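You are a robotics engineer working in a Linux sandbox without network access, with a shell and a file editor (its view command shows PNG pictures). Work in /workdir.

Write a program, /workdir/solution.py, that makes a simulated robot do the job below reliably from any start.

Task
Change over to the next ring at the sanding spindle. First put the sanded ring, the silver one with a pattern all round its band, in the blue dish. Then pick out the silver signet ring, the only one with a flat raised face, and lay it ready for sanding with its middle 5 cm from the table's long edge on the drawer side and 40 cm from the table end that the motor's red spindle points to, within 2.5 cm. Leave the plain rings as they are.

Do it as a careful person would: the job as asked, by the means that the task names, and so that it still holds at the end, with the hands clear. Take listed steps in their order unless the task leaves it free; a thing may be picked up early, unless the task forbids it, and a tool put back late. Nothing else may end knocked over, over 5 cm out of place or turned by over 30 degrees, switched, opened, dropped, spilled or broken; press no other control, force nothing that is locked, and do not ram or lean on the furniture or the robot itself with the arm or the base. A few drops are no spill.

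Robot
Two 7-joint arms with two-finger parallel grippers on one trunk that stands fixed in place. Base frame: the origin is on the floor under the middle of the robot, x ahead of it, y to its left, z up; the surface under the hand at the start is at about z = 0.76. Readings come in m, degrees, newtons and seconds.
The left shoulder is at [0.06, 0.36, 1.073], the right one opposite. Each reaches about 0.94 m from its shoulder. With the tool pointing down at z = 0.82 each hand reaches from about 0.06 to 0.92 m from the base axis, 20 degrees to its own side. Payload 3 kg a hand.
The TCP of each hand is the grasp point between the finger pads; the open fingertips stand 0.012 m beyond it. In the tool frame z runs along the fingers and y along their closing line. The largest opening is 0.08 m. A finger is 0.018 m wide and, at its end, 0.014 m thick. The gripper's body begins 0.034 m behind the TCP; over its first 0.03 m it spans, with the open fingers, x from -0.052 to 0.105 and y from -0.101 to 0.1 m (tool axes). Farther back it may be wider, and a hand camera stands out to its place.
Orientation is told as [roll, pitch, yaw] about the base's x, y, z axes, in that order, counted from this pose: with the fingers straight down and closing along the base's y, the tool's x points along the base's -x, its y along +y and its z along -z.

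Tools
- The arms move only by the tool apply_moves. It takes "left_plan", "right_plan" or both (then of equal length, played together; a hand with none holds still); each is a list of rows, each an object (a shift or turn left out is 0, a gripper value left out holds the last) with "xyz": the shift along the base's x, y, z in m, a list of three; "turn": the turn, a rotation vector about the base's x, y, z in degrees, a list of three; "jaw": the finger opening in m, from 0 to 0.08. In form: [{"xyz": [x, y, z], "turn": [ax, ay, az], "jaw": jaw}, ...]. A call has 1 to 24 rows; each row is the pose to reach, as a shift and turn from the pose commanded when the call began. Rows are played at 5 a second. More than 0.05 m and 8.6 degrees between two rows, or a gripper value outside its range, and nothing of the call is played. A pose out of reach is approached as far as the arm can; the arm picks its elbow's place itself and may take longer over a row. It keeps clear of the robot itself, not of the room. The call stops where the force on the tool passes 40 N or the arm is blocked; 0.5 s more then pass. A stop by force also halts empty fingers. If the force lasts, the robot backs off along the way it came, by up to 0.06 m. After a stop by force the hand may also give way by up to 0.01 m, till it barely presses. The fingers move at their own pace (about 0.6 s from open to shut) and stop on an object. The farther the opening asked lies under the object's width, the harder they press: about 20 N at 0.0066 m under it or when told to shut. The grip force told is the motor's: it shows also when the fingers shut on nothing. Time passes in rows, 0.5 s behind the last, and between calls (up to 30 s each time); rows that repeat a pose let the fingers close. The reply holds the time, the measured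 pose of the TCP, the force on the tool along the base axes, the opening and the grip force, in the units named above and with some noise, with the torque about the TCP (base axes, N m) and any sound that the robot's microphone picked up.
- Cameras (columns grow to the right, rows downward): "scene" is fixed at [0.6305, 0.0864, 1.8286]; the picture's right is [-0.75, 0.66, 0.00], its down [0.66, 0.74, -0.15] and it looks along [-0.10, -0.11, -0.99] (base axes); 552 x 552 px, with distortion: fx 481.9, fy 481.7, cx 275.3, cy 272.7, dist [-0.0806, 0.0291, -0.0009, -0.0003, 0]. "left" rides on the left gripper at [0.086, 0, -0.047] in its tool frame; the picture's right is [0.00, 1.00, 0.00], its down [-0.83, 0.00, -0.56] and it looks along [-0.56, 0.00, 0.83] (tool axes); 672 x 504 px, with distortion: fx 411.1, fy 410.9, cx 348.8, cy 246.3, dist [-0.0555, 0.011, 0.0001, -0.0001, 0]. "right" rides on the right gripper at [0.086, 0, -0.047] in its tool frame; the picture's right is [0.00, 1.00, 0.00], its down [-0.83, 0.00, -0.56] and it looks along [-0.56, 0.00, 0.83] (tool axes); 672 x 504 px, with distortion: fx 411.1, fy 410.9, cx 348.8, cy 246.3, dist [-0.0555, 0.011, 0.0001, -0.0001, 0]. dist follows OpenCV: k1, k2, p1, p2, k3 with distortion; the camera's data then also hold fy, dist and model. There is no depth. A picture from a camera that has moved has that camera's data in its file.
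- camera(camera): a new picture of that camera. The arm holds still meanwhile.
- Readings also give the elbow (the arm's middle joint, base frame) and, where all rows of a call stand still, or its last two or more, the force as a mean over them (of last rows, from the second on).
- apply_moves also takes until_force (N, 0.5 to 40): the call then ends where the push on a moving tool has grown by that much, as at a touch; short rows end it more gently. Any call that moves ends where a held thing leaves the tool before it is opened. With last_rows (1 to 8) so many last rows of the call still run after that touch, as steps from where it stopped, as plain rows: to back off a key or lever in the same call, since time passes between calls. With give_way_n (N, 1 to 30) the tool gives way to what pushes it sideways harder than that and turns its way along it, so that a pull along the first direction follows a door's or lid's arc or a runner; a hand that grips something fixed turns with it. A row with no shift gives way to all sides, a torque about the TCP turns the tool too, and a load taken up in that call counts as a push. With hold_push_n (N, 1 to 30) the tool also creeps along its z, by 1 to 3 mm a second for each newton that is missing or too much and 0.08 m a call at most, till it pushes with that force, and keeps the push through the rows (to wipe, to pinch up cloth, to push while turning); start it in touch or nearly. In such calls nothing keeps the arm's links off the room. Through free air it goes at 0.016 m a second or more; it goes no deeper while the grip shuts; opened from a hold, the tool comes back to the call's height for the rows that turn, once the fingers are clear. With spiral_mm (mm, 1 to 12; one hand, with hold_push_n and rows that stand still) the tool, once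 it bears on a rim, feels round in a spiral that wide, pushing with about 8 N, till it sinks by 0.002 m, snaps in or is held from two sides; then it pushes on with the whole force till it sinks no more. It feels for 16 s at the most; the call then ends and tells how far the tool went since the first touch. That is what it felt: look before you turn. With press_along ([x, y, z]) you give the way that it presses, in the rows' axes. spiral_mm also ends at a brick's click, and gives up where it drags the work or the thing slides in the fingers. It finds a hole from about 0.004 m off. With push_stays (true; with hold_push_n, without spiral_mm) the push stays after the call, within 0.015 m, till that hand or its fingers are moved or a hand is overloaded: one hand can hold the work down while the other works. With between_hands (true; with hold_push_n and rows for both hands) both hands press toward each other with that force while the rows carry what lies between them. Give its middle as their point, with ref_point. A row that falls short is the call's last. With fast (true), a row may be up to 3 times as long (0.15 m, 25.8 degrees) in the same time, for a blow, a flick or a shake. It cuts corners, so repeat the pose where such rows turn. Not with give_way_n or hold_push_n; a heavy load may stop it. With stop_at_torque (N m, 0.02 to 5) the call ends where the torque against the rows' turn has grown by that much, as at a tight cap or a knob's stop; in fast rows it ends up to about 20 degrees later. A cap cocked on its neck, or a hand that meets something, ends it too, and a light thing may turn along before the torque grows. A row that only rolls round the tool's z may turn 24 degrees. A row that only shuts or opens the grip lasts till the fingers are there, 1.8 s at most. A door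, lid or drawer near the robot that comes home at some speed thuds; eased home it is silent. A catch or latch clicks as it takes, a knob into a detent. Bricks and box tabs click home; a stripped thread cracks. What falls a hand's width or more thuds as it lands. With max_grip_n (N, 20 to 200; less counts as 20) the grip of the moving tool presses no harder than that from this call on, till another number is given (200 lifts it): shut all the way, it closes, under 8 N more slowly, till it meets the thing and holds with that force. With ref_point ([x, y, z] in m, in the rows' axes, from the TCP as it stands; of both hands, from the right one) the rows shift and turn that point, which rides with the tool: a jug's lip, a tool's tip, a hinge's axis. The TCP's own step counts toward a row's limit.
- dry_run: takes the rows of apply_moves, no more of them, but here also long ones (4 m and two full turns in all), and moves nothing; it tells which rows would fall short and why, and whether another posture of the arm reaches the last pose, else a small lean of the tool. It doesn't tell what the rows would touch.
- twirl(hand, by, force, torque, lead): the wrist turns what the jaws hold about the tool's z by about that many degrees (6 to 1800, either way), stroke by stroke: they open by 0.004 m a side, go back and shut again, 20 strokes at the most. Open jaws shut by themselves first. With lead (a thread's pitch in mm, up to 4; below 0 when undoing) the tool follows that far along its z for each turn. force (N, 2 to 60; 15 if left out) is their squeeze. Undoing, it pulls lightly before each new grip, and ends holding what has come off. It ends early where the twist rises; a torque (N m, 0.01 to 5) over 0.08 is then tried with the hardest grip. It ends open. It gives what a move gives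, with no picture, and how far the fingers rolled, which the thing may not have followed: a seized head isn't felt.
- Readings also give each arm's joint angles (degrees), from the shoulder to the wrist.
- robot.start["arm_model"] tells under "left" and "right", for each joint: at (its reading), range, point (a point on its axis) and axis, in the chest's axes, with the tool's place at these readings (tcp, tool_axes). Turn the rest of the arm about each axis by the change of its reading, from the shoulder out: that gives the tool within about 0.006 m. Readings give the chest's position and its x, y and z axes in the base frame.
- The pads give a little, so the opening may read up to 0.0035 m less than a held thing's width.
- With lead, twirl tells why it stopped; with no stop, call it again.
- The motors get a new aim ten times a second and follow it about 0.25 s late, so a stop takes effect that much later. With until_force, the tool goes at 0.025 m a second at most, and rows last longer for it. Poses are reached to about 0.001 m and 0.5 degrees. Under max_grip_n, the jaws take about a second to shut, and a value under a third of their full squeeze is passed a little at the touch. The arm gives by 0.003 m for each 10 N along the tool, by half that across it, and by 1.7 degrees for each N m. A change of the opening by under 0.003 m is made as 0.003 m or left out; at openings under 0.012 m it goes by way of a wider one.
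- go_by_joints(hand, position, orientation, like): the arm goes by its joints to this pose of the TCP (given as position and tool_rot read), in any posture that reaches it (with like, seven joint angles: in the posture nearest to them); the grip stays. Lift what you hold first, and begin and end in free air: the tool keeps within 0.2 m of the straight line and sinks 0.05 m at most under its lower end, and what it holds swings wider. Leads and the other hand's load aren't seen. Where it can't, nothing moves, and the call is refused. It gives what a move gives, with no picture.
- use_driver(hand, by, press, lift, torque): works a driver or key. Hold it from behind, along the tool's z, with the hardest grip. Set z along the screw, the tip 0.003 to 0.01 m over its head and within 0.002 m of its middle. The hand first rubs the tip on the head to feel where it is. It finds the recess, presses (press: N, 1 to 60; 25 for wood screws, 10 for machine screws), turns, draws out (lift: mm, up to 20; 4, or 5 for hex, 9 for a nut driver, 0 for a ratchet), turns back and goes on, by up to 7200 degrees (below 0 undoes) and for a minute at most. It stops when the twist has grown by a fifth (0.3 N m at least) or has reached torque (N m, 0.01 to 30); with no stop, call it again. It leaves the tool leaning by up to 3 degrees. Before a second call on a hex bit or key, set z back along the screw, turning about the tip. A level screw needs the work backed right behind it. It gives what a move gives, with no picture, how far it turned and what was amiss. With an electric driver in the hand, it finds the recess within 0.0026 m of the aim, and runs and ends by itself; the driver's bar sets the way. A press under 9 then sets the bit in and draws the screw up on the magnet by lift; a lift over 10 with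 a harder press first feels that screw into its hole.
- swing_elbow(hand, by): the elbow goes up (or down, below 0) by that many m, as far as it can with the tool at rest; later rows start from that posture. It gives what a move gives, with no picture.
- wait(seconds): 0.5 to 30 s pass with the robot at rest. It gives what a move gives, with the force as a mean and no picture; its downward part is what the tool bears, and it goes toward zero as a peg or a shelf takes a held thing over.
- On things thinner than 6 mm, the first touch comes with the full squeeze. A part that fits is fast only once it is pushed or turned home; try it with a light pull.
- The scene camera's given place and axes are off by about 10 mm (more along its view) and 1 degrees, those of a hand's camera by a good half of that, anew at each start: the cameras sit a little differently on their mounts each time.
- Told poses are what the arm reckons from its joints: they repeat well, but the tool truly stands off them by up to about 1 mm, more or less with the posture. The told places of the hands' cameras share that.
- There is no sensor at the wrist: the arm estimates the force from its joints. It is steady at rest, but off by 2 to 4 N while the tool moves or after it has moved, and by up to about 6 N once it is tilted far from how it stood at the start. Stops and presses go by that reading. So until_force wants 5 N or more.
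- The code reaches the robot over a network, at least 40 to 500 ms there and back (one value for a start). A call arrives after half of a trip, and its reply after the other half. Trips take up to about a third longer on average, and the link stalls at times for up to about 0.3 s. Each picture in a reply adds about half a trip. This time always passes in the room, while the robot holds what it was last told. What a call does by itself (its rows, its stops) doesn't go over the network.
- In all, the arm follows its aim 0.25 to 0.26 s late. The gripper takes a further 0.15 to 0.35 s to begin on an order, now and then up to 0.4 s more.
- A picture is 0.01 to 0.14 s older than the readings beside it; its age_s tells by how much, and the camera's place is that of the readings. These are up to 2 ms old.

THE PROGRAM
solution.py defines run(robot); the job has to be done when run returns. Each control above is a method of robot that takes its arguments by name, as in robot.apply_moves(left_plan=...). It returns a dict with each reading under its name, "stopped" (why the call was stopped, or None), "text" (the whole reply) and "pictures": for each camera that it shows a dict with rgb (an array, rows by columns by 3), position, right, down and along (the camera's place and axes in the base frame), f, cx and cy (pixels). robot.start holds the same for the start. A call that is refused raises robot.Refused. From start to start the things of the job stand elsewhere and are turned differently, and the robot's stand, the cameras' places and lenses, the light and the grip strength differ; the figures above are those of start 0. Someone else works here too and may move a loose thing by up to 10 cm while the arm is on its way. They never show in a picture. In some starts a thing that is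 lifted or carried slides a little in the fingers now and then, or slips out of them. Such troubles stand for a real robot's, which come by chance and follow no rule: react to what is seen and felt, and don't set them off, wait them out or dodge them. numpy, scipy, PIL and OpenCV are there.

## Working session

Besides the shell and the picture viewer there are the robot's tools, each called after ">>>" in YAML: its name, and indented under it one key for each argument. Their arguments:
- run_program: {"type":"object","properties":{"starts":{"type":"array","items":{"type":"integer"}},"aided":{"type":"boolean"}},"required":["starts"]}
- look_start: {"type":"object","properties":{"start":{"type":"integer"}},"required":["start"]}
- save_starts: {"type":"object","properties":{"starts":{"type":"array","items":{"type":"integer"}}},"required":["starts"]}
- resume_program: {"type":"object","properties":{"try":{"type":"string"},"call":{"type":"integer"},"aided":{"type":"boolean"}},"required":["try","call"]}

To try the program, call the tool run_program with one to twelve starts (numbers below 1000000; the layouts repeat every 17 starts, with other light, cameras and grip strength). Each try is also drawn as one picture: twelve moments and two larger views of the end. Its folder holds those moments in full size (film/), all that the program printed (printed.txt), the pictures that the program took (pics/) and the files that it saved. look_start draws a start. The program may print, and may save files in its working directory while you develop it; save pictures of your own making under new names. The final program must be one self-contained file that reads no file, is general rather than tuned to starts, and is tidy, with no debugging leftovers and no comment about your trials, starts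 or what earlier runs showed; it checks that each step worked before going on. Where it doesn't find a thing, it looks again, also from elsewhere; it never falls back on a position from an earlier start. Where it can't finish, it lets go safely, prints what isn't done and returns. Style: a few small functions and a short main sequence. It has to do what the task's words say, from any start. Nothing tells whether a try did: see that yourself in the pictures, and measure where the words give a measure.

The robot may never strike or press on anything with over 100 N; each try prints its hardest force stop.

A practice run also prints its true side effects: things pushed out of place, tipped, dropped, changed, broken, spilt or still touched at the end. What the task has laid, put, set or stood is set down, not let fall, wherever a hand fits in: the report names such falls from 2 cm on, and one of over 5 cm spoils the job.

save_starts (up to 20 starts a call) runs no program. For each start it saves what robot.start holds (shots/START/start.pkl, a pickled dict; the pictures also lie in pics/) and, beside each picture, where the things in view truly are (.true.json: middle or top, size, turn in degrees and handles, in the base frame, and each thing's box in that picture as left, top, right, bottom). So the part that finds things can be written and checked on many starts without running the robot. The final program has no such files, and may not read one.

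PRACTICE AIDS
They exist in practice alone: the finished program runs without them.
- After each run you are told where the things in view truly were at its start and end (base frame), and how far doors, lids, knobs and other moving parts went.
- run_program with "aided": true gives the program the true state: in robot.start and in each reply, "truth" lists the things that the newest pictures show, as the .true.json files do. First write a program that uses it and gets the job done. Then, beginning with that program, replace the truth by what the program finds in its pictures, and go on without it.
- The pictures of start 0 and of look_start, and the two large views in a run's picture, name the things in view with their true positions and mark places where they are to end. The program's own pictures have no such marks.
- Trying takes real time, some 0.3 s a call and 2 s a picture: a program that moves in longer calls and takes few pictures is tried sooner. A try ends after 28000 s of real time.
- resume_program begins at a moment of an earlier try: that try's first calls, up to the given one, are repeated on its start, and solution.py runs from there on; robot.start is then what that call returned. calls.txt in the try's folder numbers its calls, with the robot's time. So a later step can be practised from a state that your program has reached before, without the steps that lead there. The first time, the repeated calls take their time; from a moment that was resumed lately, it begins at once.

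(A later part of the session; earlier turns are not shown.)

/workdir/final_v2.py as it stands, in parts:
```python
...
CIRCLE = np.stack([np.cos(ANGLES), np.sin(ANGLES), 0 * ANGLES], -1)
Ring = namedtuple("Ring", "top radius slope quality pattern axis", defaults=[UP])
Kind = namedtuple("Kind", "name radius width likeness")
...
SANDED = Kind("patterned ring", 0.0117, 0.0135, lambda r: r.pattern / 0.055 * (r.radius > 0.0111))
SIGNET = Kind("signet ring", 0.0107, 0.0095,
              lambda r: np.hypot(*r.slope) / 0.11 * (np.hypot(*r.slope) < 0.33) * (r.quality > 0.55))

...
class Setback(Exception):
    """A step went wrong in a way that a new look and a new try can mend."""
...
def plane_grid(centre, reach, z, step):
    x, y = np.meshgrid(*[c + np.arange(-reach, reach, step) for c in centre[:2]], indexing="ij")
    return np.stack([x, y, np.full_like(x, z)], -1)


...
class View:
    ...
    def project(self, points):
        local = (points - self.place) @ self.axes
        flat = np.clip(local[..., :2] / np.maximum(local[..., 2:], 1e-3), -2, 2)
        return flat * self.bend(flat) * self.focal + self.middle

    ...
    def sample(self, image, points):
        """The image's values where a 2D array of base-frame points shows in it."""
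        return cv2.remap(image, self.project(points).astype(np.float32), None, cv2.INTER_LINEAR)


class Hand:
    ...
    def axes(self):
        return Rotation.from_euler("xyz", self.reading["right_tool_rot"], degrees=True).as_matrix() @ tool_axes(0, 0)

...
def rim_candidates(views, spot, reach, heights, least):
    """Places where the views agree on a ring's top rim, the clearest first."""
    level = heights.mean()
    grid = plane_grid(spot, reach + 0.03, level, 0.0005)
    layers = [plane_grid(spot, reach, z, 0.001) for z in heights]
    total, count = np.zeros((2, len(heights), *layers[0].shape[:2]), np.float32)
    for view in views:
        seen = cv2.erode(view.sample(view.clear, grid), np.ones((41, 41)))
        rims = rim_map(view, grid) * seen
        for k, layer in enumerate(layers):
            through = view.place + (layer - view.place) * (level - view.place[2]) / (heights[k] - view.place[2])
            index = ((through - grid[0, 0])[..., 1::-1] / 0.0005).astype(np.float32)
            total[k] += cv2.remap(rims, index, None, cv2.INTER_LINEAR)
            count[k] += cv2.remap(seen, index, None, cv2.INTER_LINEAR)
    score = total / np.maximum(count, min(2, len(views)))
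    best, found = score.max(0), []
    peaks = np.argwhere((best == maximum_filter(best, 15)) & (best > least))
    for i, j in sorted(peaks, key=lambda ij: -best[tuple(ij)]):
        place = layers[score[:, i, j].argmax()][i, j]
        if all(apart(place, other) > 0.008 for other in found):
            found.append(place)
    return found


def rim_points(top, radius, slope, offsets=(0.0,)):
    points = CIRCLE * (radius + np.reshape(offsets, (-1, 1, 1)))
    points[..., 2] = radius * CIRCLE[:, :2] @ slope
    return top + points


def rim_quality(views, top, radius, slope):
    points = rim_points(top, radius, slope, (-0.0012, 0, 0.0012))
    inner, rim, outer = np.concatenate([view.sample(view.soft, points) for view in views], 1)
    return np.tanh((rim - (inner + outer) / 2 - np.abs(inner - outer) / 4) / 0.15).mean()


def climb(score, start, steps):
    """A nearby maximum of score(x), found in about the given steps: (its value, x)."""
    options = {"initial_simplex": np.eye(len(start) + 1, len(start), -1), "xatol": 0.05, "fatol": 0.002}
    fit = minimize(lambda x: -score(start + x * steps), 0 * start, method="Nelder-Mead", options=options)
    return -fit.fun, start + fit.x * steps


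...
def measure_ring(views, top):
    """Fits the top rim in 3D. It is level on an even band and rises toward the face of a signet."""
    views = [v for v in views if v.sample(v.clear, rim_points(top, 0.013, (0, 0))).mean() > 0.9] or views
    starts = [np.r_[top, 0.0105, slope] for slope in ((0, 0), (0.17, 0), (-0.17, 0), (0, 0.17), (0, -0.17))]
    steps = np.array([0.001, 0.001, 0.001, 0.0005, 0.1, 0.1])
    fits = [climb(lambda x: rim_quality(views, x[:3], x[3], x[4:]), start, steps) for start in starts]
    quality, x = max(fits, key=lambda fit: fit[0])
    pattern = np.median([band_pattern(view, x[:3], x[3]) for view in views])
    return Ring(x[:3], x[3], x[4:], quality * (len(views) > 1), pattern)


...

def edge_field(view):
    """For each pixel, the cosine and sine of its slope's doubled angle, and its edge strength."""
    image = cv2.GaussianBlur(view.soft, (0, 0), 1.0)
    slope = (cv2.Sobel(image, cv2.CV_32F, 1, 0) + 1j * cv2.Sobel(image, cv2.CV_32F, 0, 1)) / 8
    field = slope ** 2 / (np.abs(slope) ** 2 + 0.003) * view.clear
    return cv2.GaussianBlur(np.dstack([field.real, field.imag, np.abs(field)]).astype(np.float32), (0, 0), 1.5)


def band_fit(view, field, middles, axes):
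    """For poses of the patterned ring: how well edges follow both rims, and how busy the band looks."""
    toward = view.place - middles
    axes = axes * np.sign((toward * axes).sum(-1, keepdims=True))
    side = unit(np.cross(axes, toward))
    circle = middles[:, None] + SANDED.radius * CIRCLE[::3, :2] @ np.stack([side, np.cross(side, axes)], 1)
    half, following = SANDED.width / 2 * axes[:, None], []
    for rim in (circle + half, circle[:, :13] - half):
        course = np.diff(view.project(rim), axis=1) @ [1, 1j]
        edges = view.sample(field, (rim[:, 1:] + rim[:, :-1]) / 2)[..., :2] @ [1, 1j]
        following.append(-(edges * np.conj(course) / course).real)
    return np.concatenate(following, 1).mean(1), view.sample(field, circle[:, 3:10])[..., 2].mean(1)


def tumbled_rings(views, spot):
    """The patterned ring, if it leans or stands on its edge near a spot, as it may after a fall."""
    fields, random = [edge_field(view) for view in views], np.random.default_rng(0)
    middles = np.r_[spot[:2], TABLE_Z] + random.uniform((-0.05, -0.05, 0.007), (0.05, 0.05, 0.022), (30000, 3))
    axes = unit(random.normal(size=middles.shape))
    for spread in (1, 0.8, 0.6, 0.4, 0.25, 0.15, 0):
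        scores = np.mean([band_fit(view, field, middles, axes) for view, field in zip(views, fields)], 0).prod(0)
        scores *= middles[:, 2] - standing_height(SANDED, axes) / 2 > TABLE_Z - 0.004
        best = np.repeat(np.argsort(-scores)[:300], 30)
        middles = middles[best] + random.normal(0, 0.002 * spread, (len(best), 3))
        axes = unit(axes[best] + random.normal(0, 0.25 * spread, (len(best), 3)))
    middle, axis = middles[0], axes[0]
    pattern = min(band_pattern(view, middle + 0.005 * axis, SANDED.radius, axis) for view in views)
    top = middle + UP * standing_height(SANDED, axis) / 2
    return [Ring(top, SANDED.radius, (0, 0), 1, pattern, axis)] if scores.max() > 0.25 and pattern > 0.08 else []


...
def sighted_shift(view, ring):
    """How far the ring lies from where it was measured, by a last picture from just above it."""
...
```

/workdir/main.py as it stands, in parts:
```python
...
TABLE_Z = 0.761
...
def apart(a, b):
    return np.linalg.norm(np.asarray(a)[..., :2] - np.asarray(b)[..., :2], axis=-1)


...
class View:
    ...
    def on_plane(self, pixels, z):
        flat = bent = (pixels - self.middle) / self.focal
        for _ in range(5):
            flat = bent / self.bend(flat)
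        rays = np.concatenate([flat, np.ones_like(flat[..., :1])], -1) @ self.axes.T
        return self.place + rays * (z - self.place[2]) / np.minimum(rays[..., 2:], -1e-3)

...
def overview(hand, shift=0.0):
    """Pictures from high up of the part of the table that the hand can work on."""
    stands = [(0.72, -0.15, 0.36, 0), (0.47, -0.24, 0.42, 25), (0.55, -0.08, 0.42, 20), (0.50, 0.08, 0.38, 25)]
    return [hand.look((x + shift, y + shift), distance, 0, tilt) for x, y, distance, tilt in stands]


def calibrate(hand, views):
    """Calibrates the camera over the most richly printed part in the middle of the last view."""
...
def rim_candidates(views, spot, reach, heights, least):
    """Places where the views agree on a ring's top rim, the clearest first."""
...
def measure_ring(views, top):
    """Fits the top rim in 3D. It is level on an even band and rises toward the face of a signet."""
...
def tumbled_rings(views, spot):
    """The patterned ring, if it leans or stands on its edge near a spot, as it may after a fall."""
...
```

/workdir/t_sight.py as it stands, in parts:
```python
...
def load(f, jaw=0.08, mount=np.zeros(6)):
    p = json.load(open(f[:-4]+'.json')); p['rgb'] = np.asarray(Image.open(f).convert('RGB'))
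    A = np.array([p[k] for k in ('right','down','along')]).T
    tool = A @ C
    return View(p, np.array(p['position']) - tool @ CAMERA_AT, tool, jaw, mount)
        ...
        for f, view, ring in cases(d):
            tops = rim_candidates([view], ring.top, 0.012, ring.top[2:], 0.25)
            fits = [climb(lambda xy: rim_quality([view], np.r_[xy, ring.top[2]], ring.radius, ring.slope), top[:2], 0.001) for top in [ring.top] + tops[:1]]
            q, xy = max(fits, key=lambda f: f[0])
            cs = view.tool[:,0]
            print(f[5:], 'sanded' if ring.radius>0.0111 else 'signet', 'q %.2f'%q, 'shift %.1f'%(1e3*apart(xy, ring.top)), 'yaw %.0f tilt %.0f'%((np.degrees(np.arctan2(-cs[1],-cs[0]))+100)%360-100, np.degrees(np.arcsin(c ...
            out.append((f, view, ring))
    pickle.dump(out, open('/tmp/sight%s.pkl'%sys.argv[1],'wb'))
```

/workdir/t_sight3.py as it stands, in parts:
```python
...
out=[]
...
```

```bash
cd /workdir && cat > t_exact.py <<'EOF'
from t_sight import *
class Fake:
    def __init__(s, fs): s.fs=list(fs); s.mount=np.zeros(6)
    def look(s,*a,**k): return load(s.fs.pop(0),0.08,s.mount)
def exact_mount(d):
    h=Fake(sorted(glob.glob(d+'/pics/*_right.png'))[1:])
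    calibrate(h, overview(h)); return h.mount
def cand_score(ins, top):
    lo,hi=0.1,0.8
    for _ in range(7):
        mid=(lo+hi)/2
        ok=any(apart(t,top)<0.005 for t in rim_candidates(ins, top, 0.012, TABLE_Z + np.arange(0.005, 0.034, 0.001), mid))
        lo,hi=(mid,hi) if ok else (lo,mid)
    return round(lo,2)
if __name__=='__main__':
    I=pickle.load(open('/tmp/insp0.pkl','rb'))+pickle.load(open('/tmp/insp1.pkl','rb'))
    d,fs,m,spot,rings=[i for i in I if i[0].endswith('9001') and '119' in i[1][0]][0]
    e=exact_mount(d); print(np.round(m*1e3,1), np.round(e*1e3,1))
    ins=[load(f,0.08,e) for f in fs]
    print('score',cand_score(ins,np.array([0.349,0.139,0.771])))
    for sp in ([0.349,0.139,0.89],[0.347,0.14,0.89],[0.3485,0.1395,0.89],[0.345,0.141,0.89],[0.351,0.138,0.89]):
        sp=np.array(sp)
        tops = rim_candidates(ins, sp, 0.10, TABLE_Z + np.arange(0.005, 0.034, 0.001), 0.3)
        print(len(tops), [(np.round(t,3).tolist(), round(float(r.quality),2), round(float(np.hypot(*r.slope)),2)) for t in tops[:10] for r in [measure_ring(ins,t)] if apart(t,spot)<0.03])
EOF
python3 t_exact.py
```

```text
[ 6.4 -4.4  8.5  1.3  9.   5.7] [ 6.2 -4.3  8.6  1.4  9.6  6.3]
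score 0.37
4 [([0.349, 0.139, 0.772], 0.96, 0.21)]
4 [([0.349, 0.139, 0.772], 0.96, 0.21)]
4 [([0.35, 0.14, 0.771], 0.96, 0.21)]
4 [([0.349, 0.139, 0.772], 0.96, 0.21)]
4 [([0.349, 0.139, 0.772], 0.96, 0.21)]
```

```bash
cd /workdir && cat > t_9001b.py <<'EOF'
from t_exact import *
d='runs/021_start9001'; e=exact_mount(d)
fs=[d+'/pics/%d_right.png'%k for k in (119,121,123)]
ins=[load(f,0.08,e) for f in fs]
raw=[load(f) for f in fs]
print([np.round(v.on_plane(v.middle,TABLE_Z),4).tolist() for v in raw])
c=raw[0].on_plane(raw[0].middle,TABLE_Z)
rng=np.random.default_rng(1); from collections import Counter; C2=Counter()
for k in range(60):
    sp=c+np.r_[rng.uniform(-.002,.002,2),0]
    tops = rim_candidates(ins, sp, 0.10, TABLE_Z + np.arange(0.005, 0.034, 0.001), 0.3)
    near=[t for t in tops[:10] if apart(t,sp)<0.03]
    C2[str([(round(float(t[2]),3), round(float(r.quality),1), round(float(np.hypot(*r.slope)),1)) for t in near for r in [measure_ring(ins,t)]])]+=1
print(C2)
EOF
python3 t_9001b.py; sed -n 92,112p runs/021_start9001/calls.txt | tr '\n' ';'
```

```text
[[0.3496, 0.1401, 0.761], [0.3506, 0.1393, 0.761], [0.3496, 0.1399, 0.761]]
Counter({'[(0.772, 1.0, 0.2)]': 32, '[(0.771, 1.0, 0.2)]': 20, '[(0.77, 1.0, 0.2)]': 5, '[(0.772, 0.5, 0.0)]': 3})
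92 169.2 s wait;93 171.4 s apply_moves;94 173.7 s apply_moves;95 176.4 s apply_moves;96 176.8 s camera;97 179.4 s apply_moves;98 179.8 s camera;99 182.3 s apply_moves;100 182.7 s camera;101 186.9 s apply_moves;102 187.3 s camera;103 189.6 s apply_moves;104 189.9 s camera;105 192.2 s apply_moves;106 192.6 s camera;107 195.0 s apply_moves;108 195.4 s camera;109 198.3 s apply_moves;110 198.7 s camera;111 201.2 s apply_moves;112 201.6 s camera;
```

```bash
cd /workdir && cp final_v2.py solution_new.py && python3 - <<'EOF'
s = open('solution_new.py').read()
def rep(a, b):
    global s
    assert s.count(a) == 1, a
    s = s.replace(a, b)
rep('''SIGNET = Kind("signet ring", 0.0107, 0.0095,
              lambda r: np.hypot(*r.slope) / 0.11 * (np.hypot(*r.slope) < 0.33) * (r.quality > 0.55))''',
'''SIGNET = Kind("signet ring", 0.0107, 0.0095,
              lambda r: np.hypot(*r.slope) / 0.14 * (np.hypot(*r.slope) < 0.3) * (0.0103 < r.radius < 0.0111))''')
rep('''    starts = [np.r_[top, 0.0105, slope] for slope in ((0, 0), (0.17, 0), (-0.17, 0), (0, 0.17), (0, -0.17))]''',
    '''    starts = [np.r_[top, 0.0105, slope] for slope in [(0, 0), *0.19 * CIRCLE[::9, :2]]]''')
rep('''TABLE_Z + np.arange(0.005, 0.034, 0.001), 0.3)''', '''TABLE_Z + np.arange(0.005, 0.034, 0.001), 0.25)''')
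rep('''def edge_field(view):
    """For each pixel, the cosine and sine of its slope's doubled angle, and its edge strength."""''',
'''def edge_field(view, faint):
    """For each pixel, the cosine and sine of its slope's doubled angle, and its edge strength; faint slopes fade."""''')
rep('''(np.abs(slope) ** 2 + 0.003) * view.clear''', '''(np.abs(slope) ** 2 + faint ** 2) * view.clear''')
rep('''def band_fit(view, field, middles, axes):''',
'''def along_edges(view, field, curves):
    """From -1 to 1, for each piece of each curve: how well an edge of the picture runs along it."""
    course = np.diff(view.project(curves), axis=1) @ [1, 1j]
    edges = view.sample(field, (curves[:, 1:] + curves[:, :-1]) / 2)[..., :2] @ [1, 1j]
    return -(edges * np.conj(course) / course).real


def band_fit(view, field, middles, axes):''')
rep('''    half, following = SANDED.width / 2 * axes[:, None], []
    for rim in (circle + half, circle[:, :13] - half):
        course = np.diff(view.project(rim), axis=1) @ [1, 1j]
        edges = view.sample(field, (rim[:, 1:] + rim[:, :-1]) / 2)[..., :2] @ [1, 1j]
        following.append(-(edges * np.conj(course) / course).real)
''', '''    half = SANDED.width / 2 * axes[:, None]
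    following = [along_edges(view, field, rim) for rim in (circle + half, circle[:, :13] - half)]
''')
rep('[edge_field(view) for view in views]', '[edge_field(view, 0.055) for view in views]')
rep('''    tops = rim_candidates([view], ring.top, 0.012, ring.top[2:], 0.25)
    fits = [climb(lambda xy: rim_quality([view], np.r_[xy, ring.top[2]], ring.radius, ring.slope), top[:2], 0.001)
            for top in [ring.top] + tops[:1]]
    quality, xy = max(fits, key=lambda f: f[0])
    if quality < 0.25 or apart(xy, ring.top) > 0.006:
        raise Setback("the ring is no longer where it was")
''', '''    tops = plane_grid(ring.top, 0.012, ring.top[2], 0.0005).reshape(-1, 1, 3)
    outlines = along_edges(view, edge_field(view, 0.01), rim_points(tops, ring.radius, ring.slope)).mean(1)
    seen = tops[outlines.argmax(), 0]
    _, xy = climb(lambda xy: rim_quality([view], np.r_[xy, seen[2]], ring.radius, ring.slope), seen[:2], 0.001)
    if outlines.max() < 0.4 or apart(xy, ring.top) > 0.006:
        raise Setback("the ring does not show where it was")
''')
rep('''    score = total / np.maximum(count, min(2, len(views)))''', '''    score = total / np.maximum(count, 2)''')
open('solution_new.py', 'w').write(s)
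EOF
grep -n "rim_candidates" solution_new.py; awk 'length>120' solution_new.py
cat > t_new.py <<'EOF'
import pickle, sys, numpy as np
import solution_new as N, final_v3 as O
from t_sight import load, apart, TABLE_Z
part=int(sys.argv[1])
if part==0:
    S=[]
    for k in ('sight0','sight1','sightb0','sightb1'): S+=pickle.load(open('/tmp/%s.pkl'%k,'rb'))
    D=[];fail=0
    for f,v,r in S:
        try: a=N.sighted_shift(v,r)
        except N.Setback: fail+=1; print('refused',f); continue
        try: b=O.sighted_shift(v,O.SIGNET._replace(faintest_rim=0),r)
        except O.Setback: b=a
        D.append((np.linalg.norm(a)*1e3,np.linalg.norm(a-b)*1e3))
    print(len(S),'last looks, refused',fail,'shift, difference to before (50, 90, 100%)',np.round(np.percentile(D,[50,90,100],axis=0).T,1).tolist(),flush=True)
I=pickle.load(open('/tmp/insp%d.pkl'%part,'rb')); out=[]
for d,fs,m,spot,old in I:
    ins=[load(f,0.08,m) for f in fs]
    tops=N.rim_candidates(ins,spot,0.10,TABLE_Z+np.arange(0.005,0.034,0.001),0.25)
    out.append((d,fs,spot,[tuple(N.measure_ring(ins,t)) for t in tops[:10]]))
pickle.dump(out,open('/tmp/new%d.pkl'%part,'wb'))
EOF
time (OMP_NUM_THREADS=1 python3 t_new.py 0 &  OMP_NUM_THREADS=1 python3 t_new.py 1; wait)
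cat > t_new2.py <<'EOF'
import pickle, numpy as np
from solution_new import *
I=pickle.load(open('/tmp/new0.pkl','rb'))+pickle.load(open('/tmp/new1.pkl','rb'))
T=[];F=[];P=[]
for d,fs,spot,rings in I:
    for r in map(lambda r:Ring(*r),rings):
        row=(round(float(r.quality),2),round(float(np.hypot(*r.slope)),2),round(float(r.radius*1e3),1),round(float(apart(r.top,spot)*1e3)),np.round(r.top,3).tolist(),d[-4:],fs[0][-13:-10])
        x,y=r.top[:2]
        dish=abs((x-0.647+0.025)%0.05-0.025)<0.005 and abs((y+0.001+0.025)%0.05-0.025)<0.005 and x>0.63 and -0.11<y<0.01 and r.top[2]<0.777
        laid=abs((x-0.35+0.025)%0.05-0.025)<0.006 and abs((y-0.04+0.025)%0.05-0.025)<0.006 and x<0.46 and 0.03<y<0.15 and int(row[-1])>100 and r.top[2]<0.773 and row[1]>0.1
        if (dish or laid) and r.quality>0.3: T.append(row+(bool(SIGNET.likeness(r)>1 and r.quality>0.42),))
        elif SIGNET.likeness(r)>0.7: F.append(row)
        if SANDED.likeness(r)>0.7 and r.quality>0.42: P.append(row+(round(float(r.pattern),3),))
print(len(T),'signet sightings, recognised',sum(t[-1] for t in T),'quality',np.percentile([t[0] for t in T],[0,5,50]),'slope',np.percentile([t[1] for t in T],[0,50,100]),'radius',np.percentile([t[2] for t in T],[0,50,100]))
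print('missed',[t for t in T if not t[-1]])
print('false'); [print(f) for f in sorted(F)[::-1][:5]]
print(len(P),'patterned; worst'); [print(p) for p in sorted(P)[:4]]; print('radius',np.percentile([p[2] for p in P],[0,5,50,100]))
EOF
python3 t_new2.py
```

```text
398:def rim_candidates(views, spot, reach, heights, least):
463:    tops = rim_candidates(views, spot, 0.10, TABLE_Z + np.arange(0.005, 0.034, 0.001), 0.25)
84 last looks, refused 0 shift, difference to before (50, 90, 100%) [[0.5, 1.1, 1.5], [0.0, 0.0, 0.1]]
93 signet sightings, recognised 93 quality [0.47  0.538 0.77 ] slope [0.18 0.2  0.22] radius [10.5 10.6 10.8]
missed []
false
(0.43, 0.18, 10.5, 54, [0.584, 0.143, 0.779], '7009', '029')
(0.41, 0.14, 10.9, 80, [0.686, 0.093, 0.778], '5007', '028')
(0.37, 0.19, 10.7, 58, [0.585, 0.142, 0.779], '7002', '028')
(0.36, 0.21, 10.4, 80, [0.543, 0.029, 0.793], '5007', '028')
(0.33, 0.3, 10.8, 75, [0.749, 0.052, 0.779], '9007', '102')
86 patterned; worst
(0.83, 0.0, 11.4, 28, [0.736, -0.251, 0.777], '5002', '063', 0.128)
(0.83, 0.01, 11.5, 72, [0.384, 0.199, 0.775], '5006', '028', 0.145)
(0.84, 0.0, 11.4, 71, [0.501, 0.209, 0.774], '7004', '028', 0.167)
(0.84, 0.01, 11.5, 77, [0.386, 0.2, 0.773], '7012', '028', 0.164)
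radius [11.2 11.3 11.3 11.5]
real	2m2.105s
user	3m41.074s
sys	0m6.245s
```

```bash
cd /workdir && md5sum solution.py final_v3.py && python3 - <<'EOF'
s = open('solution_new.py').read()
a = '''SIGNET = Kind("signet ring", 0.0107, 0.0095,
              lambda r: np.hypot(*r.slope) / 0.14 * (np.hypot(*r.slope) < 0.3) * (0.0103 < r.radius < 0.0111))'''
b = '''SIGNET = Kind("signet ring", 0.0107, 0.0095, lambda r: min(np.hypot(*r.slope) / 0.14, r.quality / 0.53)
              * (np.hypot(*r.slope) < 0.3) * (0.0103 < r.radius < 0.0111))'''
if a in s:
    open('solution_new.py', 'w').write(s.replace(a, b))
EOF
sed -n 30,38p solution_new.py
python3 - <<'EOF'
import pickle, numpy as np
from solution_new import *
I=pickle.load(open('/tmp/new0.pkl','rb'))+pickle.load(open('/tmp/new1.pkl','rb'))
T=[];F=[]
for d,fs,spot,rings in I:
    for r in map(lambda r:Ring(*r),rings):
        x,y=r.top[:2]; n=int(fs[0][-13:-10])
        dish=abs((x-0.647+0.025)%0.05-0.025)<0.005 and abs((y+0.001+0.025)%0.05-0.025)<0.005 and x>0.63 and -0.11<y<0.01 and r.top[2]<0.777
        laid=abs((x-0.35+0.025)%0.05-0.025)<0.006 and abs((y-0.04+0.025)%0.05-0.025)<0.006 and x<0.46 and 0.03<y<0.15 and n>100 and r.top[2]<0.773 and np.hypot(*r.slope)>0.1
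        if (dish or laid) and r.quality>0.3: T.append((r.quality,apart(r.top,spot),SIGNET.likeness(r),dish))
        else: F.append(SIGNET.likeness(r)*(r.quality>0.42))
T=np.array(T,float)
for name,m in (('in dish, centred',(T[:,3]>0)&(T[:,1]<0.016)),('in dish, off centre',(T[:,3]>0)&(T[:,1]>=0.016)),('laid',T[:,3]==0)):
    print(name,int(m.sum()),'quality',np.round(np.percentile(T[m,0],[0,10,50]),2),'likeness min',round(T[m,2].min(),2))
print('highest false likeness',np.round(sorted(F)[-3:],2))
EOF
```

```text
8bcadef26d00560eb4643a283ddc7fd9  solution.py
8bcadef26d00560eb4643a283ddc7fd9  final_v3.py
Ring = namedtuple("Ring", "top radius slope quality pattern axis", defaults=[UP])
Kind = namedtuple("Kind", "name radius width likeness")
Pose = namedtuple("Pose", "position yaw tilt")

# A measured ring's likeness is over 1 where it is of that kind, and worth a closer look from 0.7 on.
SANDED = Kind("patterned ring", 0.0117, 0.0135, lambda r: r.pattern / 0.055 * (r.radius > 0.0111))
SIGNET = Kind("signet ring", 0.0107, 0.0095, lambda r: min(np.hypot(*r.slope) / 0.14, r.quality / 0.53)
              * (np.hypot(*r.slope) < 0.3) * (0.0103 < r.radius < 0.0111))

in dish, centred 7 quality [0.65 0.67 0.76] likeness min 1.23
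in dish, off centre 43 quality [0.47 0.53 0.63] likeness min 0.88
laid 43 quality [0.71 0.9  0.95] likeness min 1.29
highest false likeness [0.46 0.59 0.81]
```

```bash
cd /workdir && python3 - <<'EOF'
import pickle, numpy as np
import solution_new as N, final_v2 as O
from t_sight import load
I=pickle.load(open('/tmp/insp0.pkl','rb'))
for d,fs,m,spot,_ in I[:7]:
    ins=[load(f,0.08,m) for f in fs]
    a,b=N.tumbled_rings(ins,spot),O.tumbled_rings(ins,spot)
    print(d[-4:],fs[0][-13:-10],[np.round(r.top,3).tolist() for r in a],[np.round(r.top,3).tolist() for r in b])
EOF
cp solution_new.py solution.py && cp solution.py final_v4.py && cp solution.py main.py && python3 -c "import solution" && awk 'length>120' solution.py; python3 -m pyflakes solution.py 2>/dev/null; md5sum solution.py; diff final_v2.py solution.py | grep '^>' 
```

```text
5001 028 [[0.451, 0.163, 0.773]] [[0.451, 0.163, 0.774]]
5001 064 [[0.748, -0.236, 0.778]] [[0.748, -0.236, 0.778]]
5001 079 [] []
5001 111 [] []
5003 028 [[0.525, 0.134, 0.774]] [[0.526, 0.134, 0.774]]
5003 064 [[0.72, -0.236, 0.778]] [[0.719, -0.236, 0.778]]
5003 079 [] []
a7f594fd355e5fe375cfa95fae24d477  solution.py
> SIGNET = Kind("signet ring", 0.0107, 0.0095, lambda r: min(np.hypot(*r.slope) / 0.14, r.quality / 0.53)
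>               * (np.hypot(*r.slope) < 0.3) * (0.0103 < r.radius < 0.0111))
>     score = total / np.maximum(count, 2)
>     starts = [np.r_[top, 0.0105, slope] for slope in [(0, 0), *0.19 * CIRCLE[::9, :2]]]
>     tops = rim_candidates(views, spot, 0.10, TABLE_Z + np.arange(0.005, 0.034, 0.001), 0.25)
> def edge_field(view, faint):
>     """For each pixel, the cosine and sine of its slope's doubled angle, and its edge strength; faint slopes fade."""
>     field = slope ** 2 / (np.abs(slope) ** 2 + faint ** 2) * view.clear
> def along_edges(view, field, curves):
>     """From -1 to 1, for each piece of each curve: how well an edge of the picture runs along it."""
>     course = np.diff(view.project(curves), axis=1) @ [1, 1j]
>     edges = view.sample(field, (curves[:, 1:] + curves[:, :-1]) / 2)[..., :2] @ [1, 1j]
>     return -(edges * np.conj(course) / course).real
> 
> 
>     half = SANDED.width / 2 * axes[:, None]
>     following = [along_edges(view, field, rim) for rim in (circle + half, circle[:, :13] - half)]
>     fields, random = [edge_field(view, 0.055) for view in views], np.random.default_rng(0)
>     tops = plane_grid(ring.top, 0.012, ring.top[2], 0.0005).reshape(-1, 1, 3)
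>     outlines = along_edges(view, edge_field(view, 0.01), rim_points(tops, ring.radius, ring.slope)).mean(1)
>     seen = tops[outlines.argmax(), 0]
>     _, xy = climb(lambda xy: rim_quality([view], np.r_[xy, seen[2]], ring.radius, ring.slope), seen[:2], 0.001)
>     if outlines.max() < 0.4 or apart(xy, ring.top) > 0.006:
>         raise Setback("the ring does not show where it was")
```

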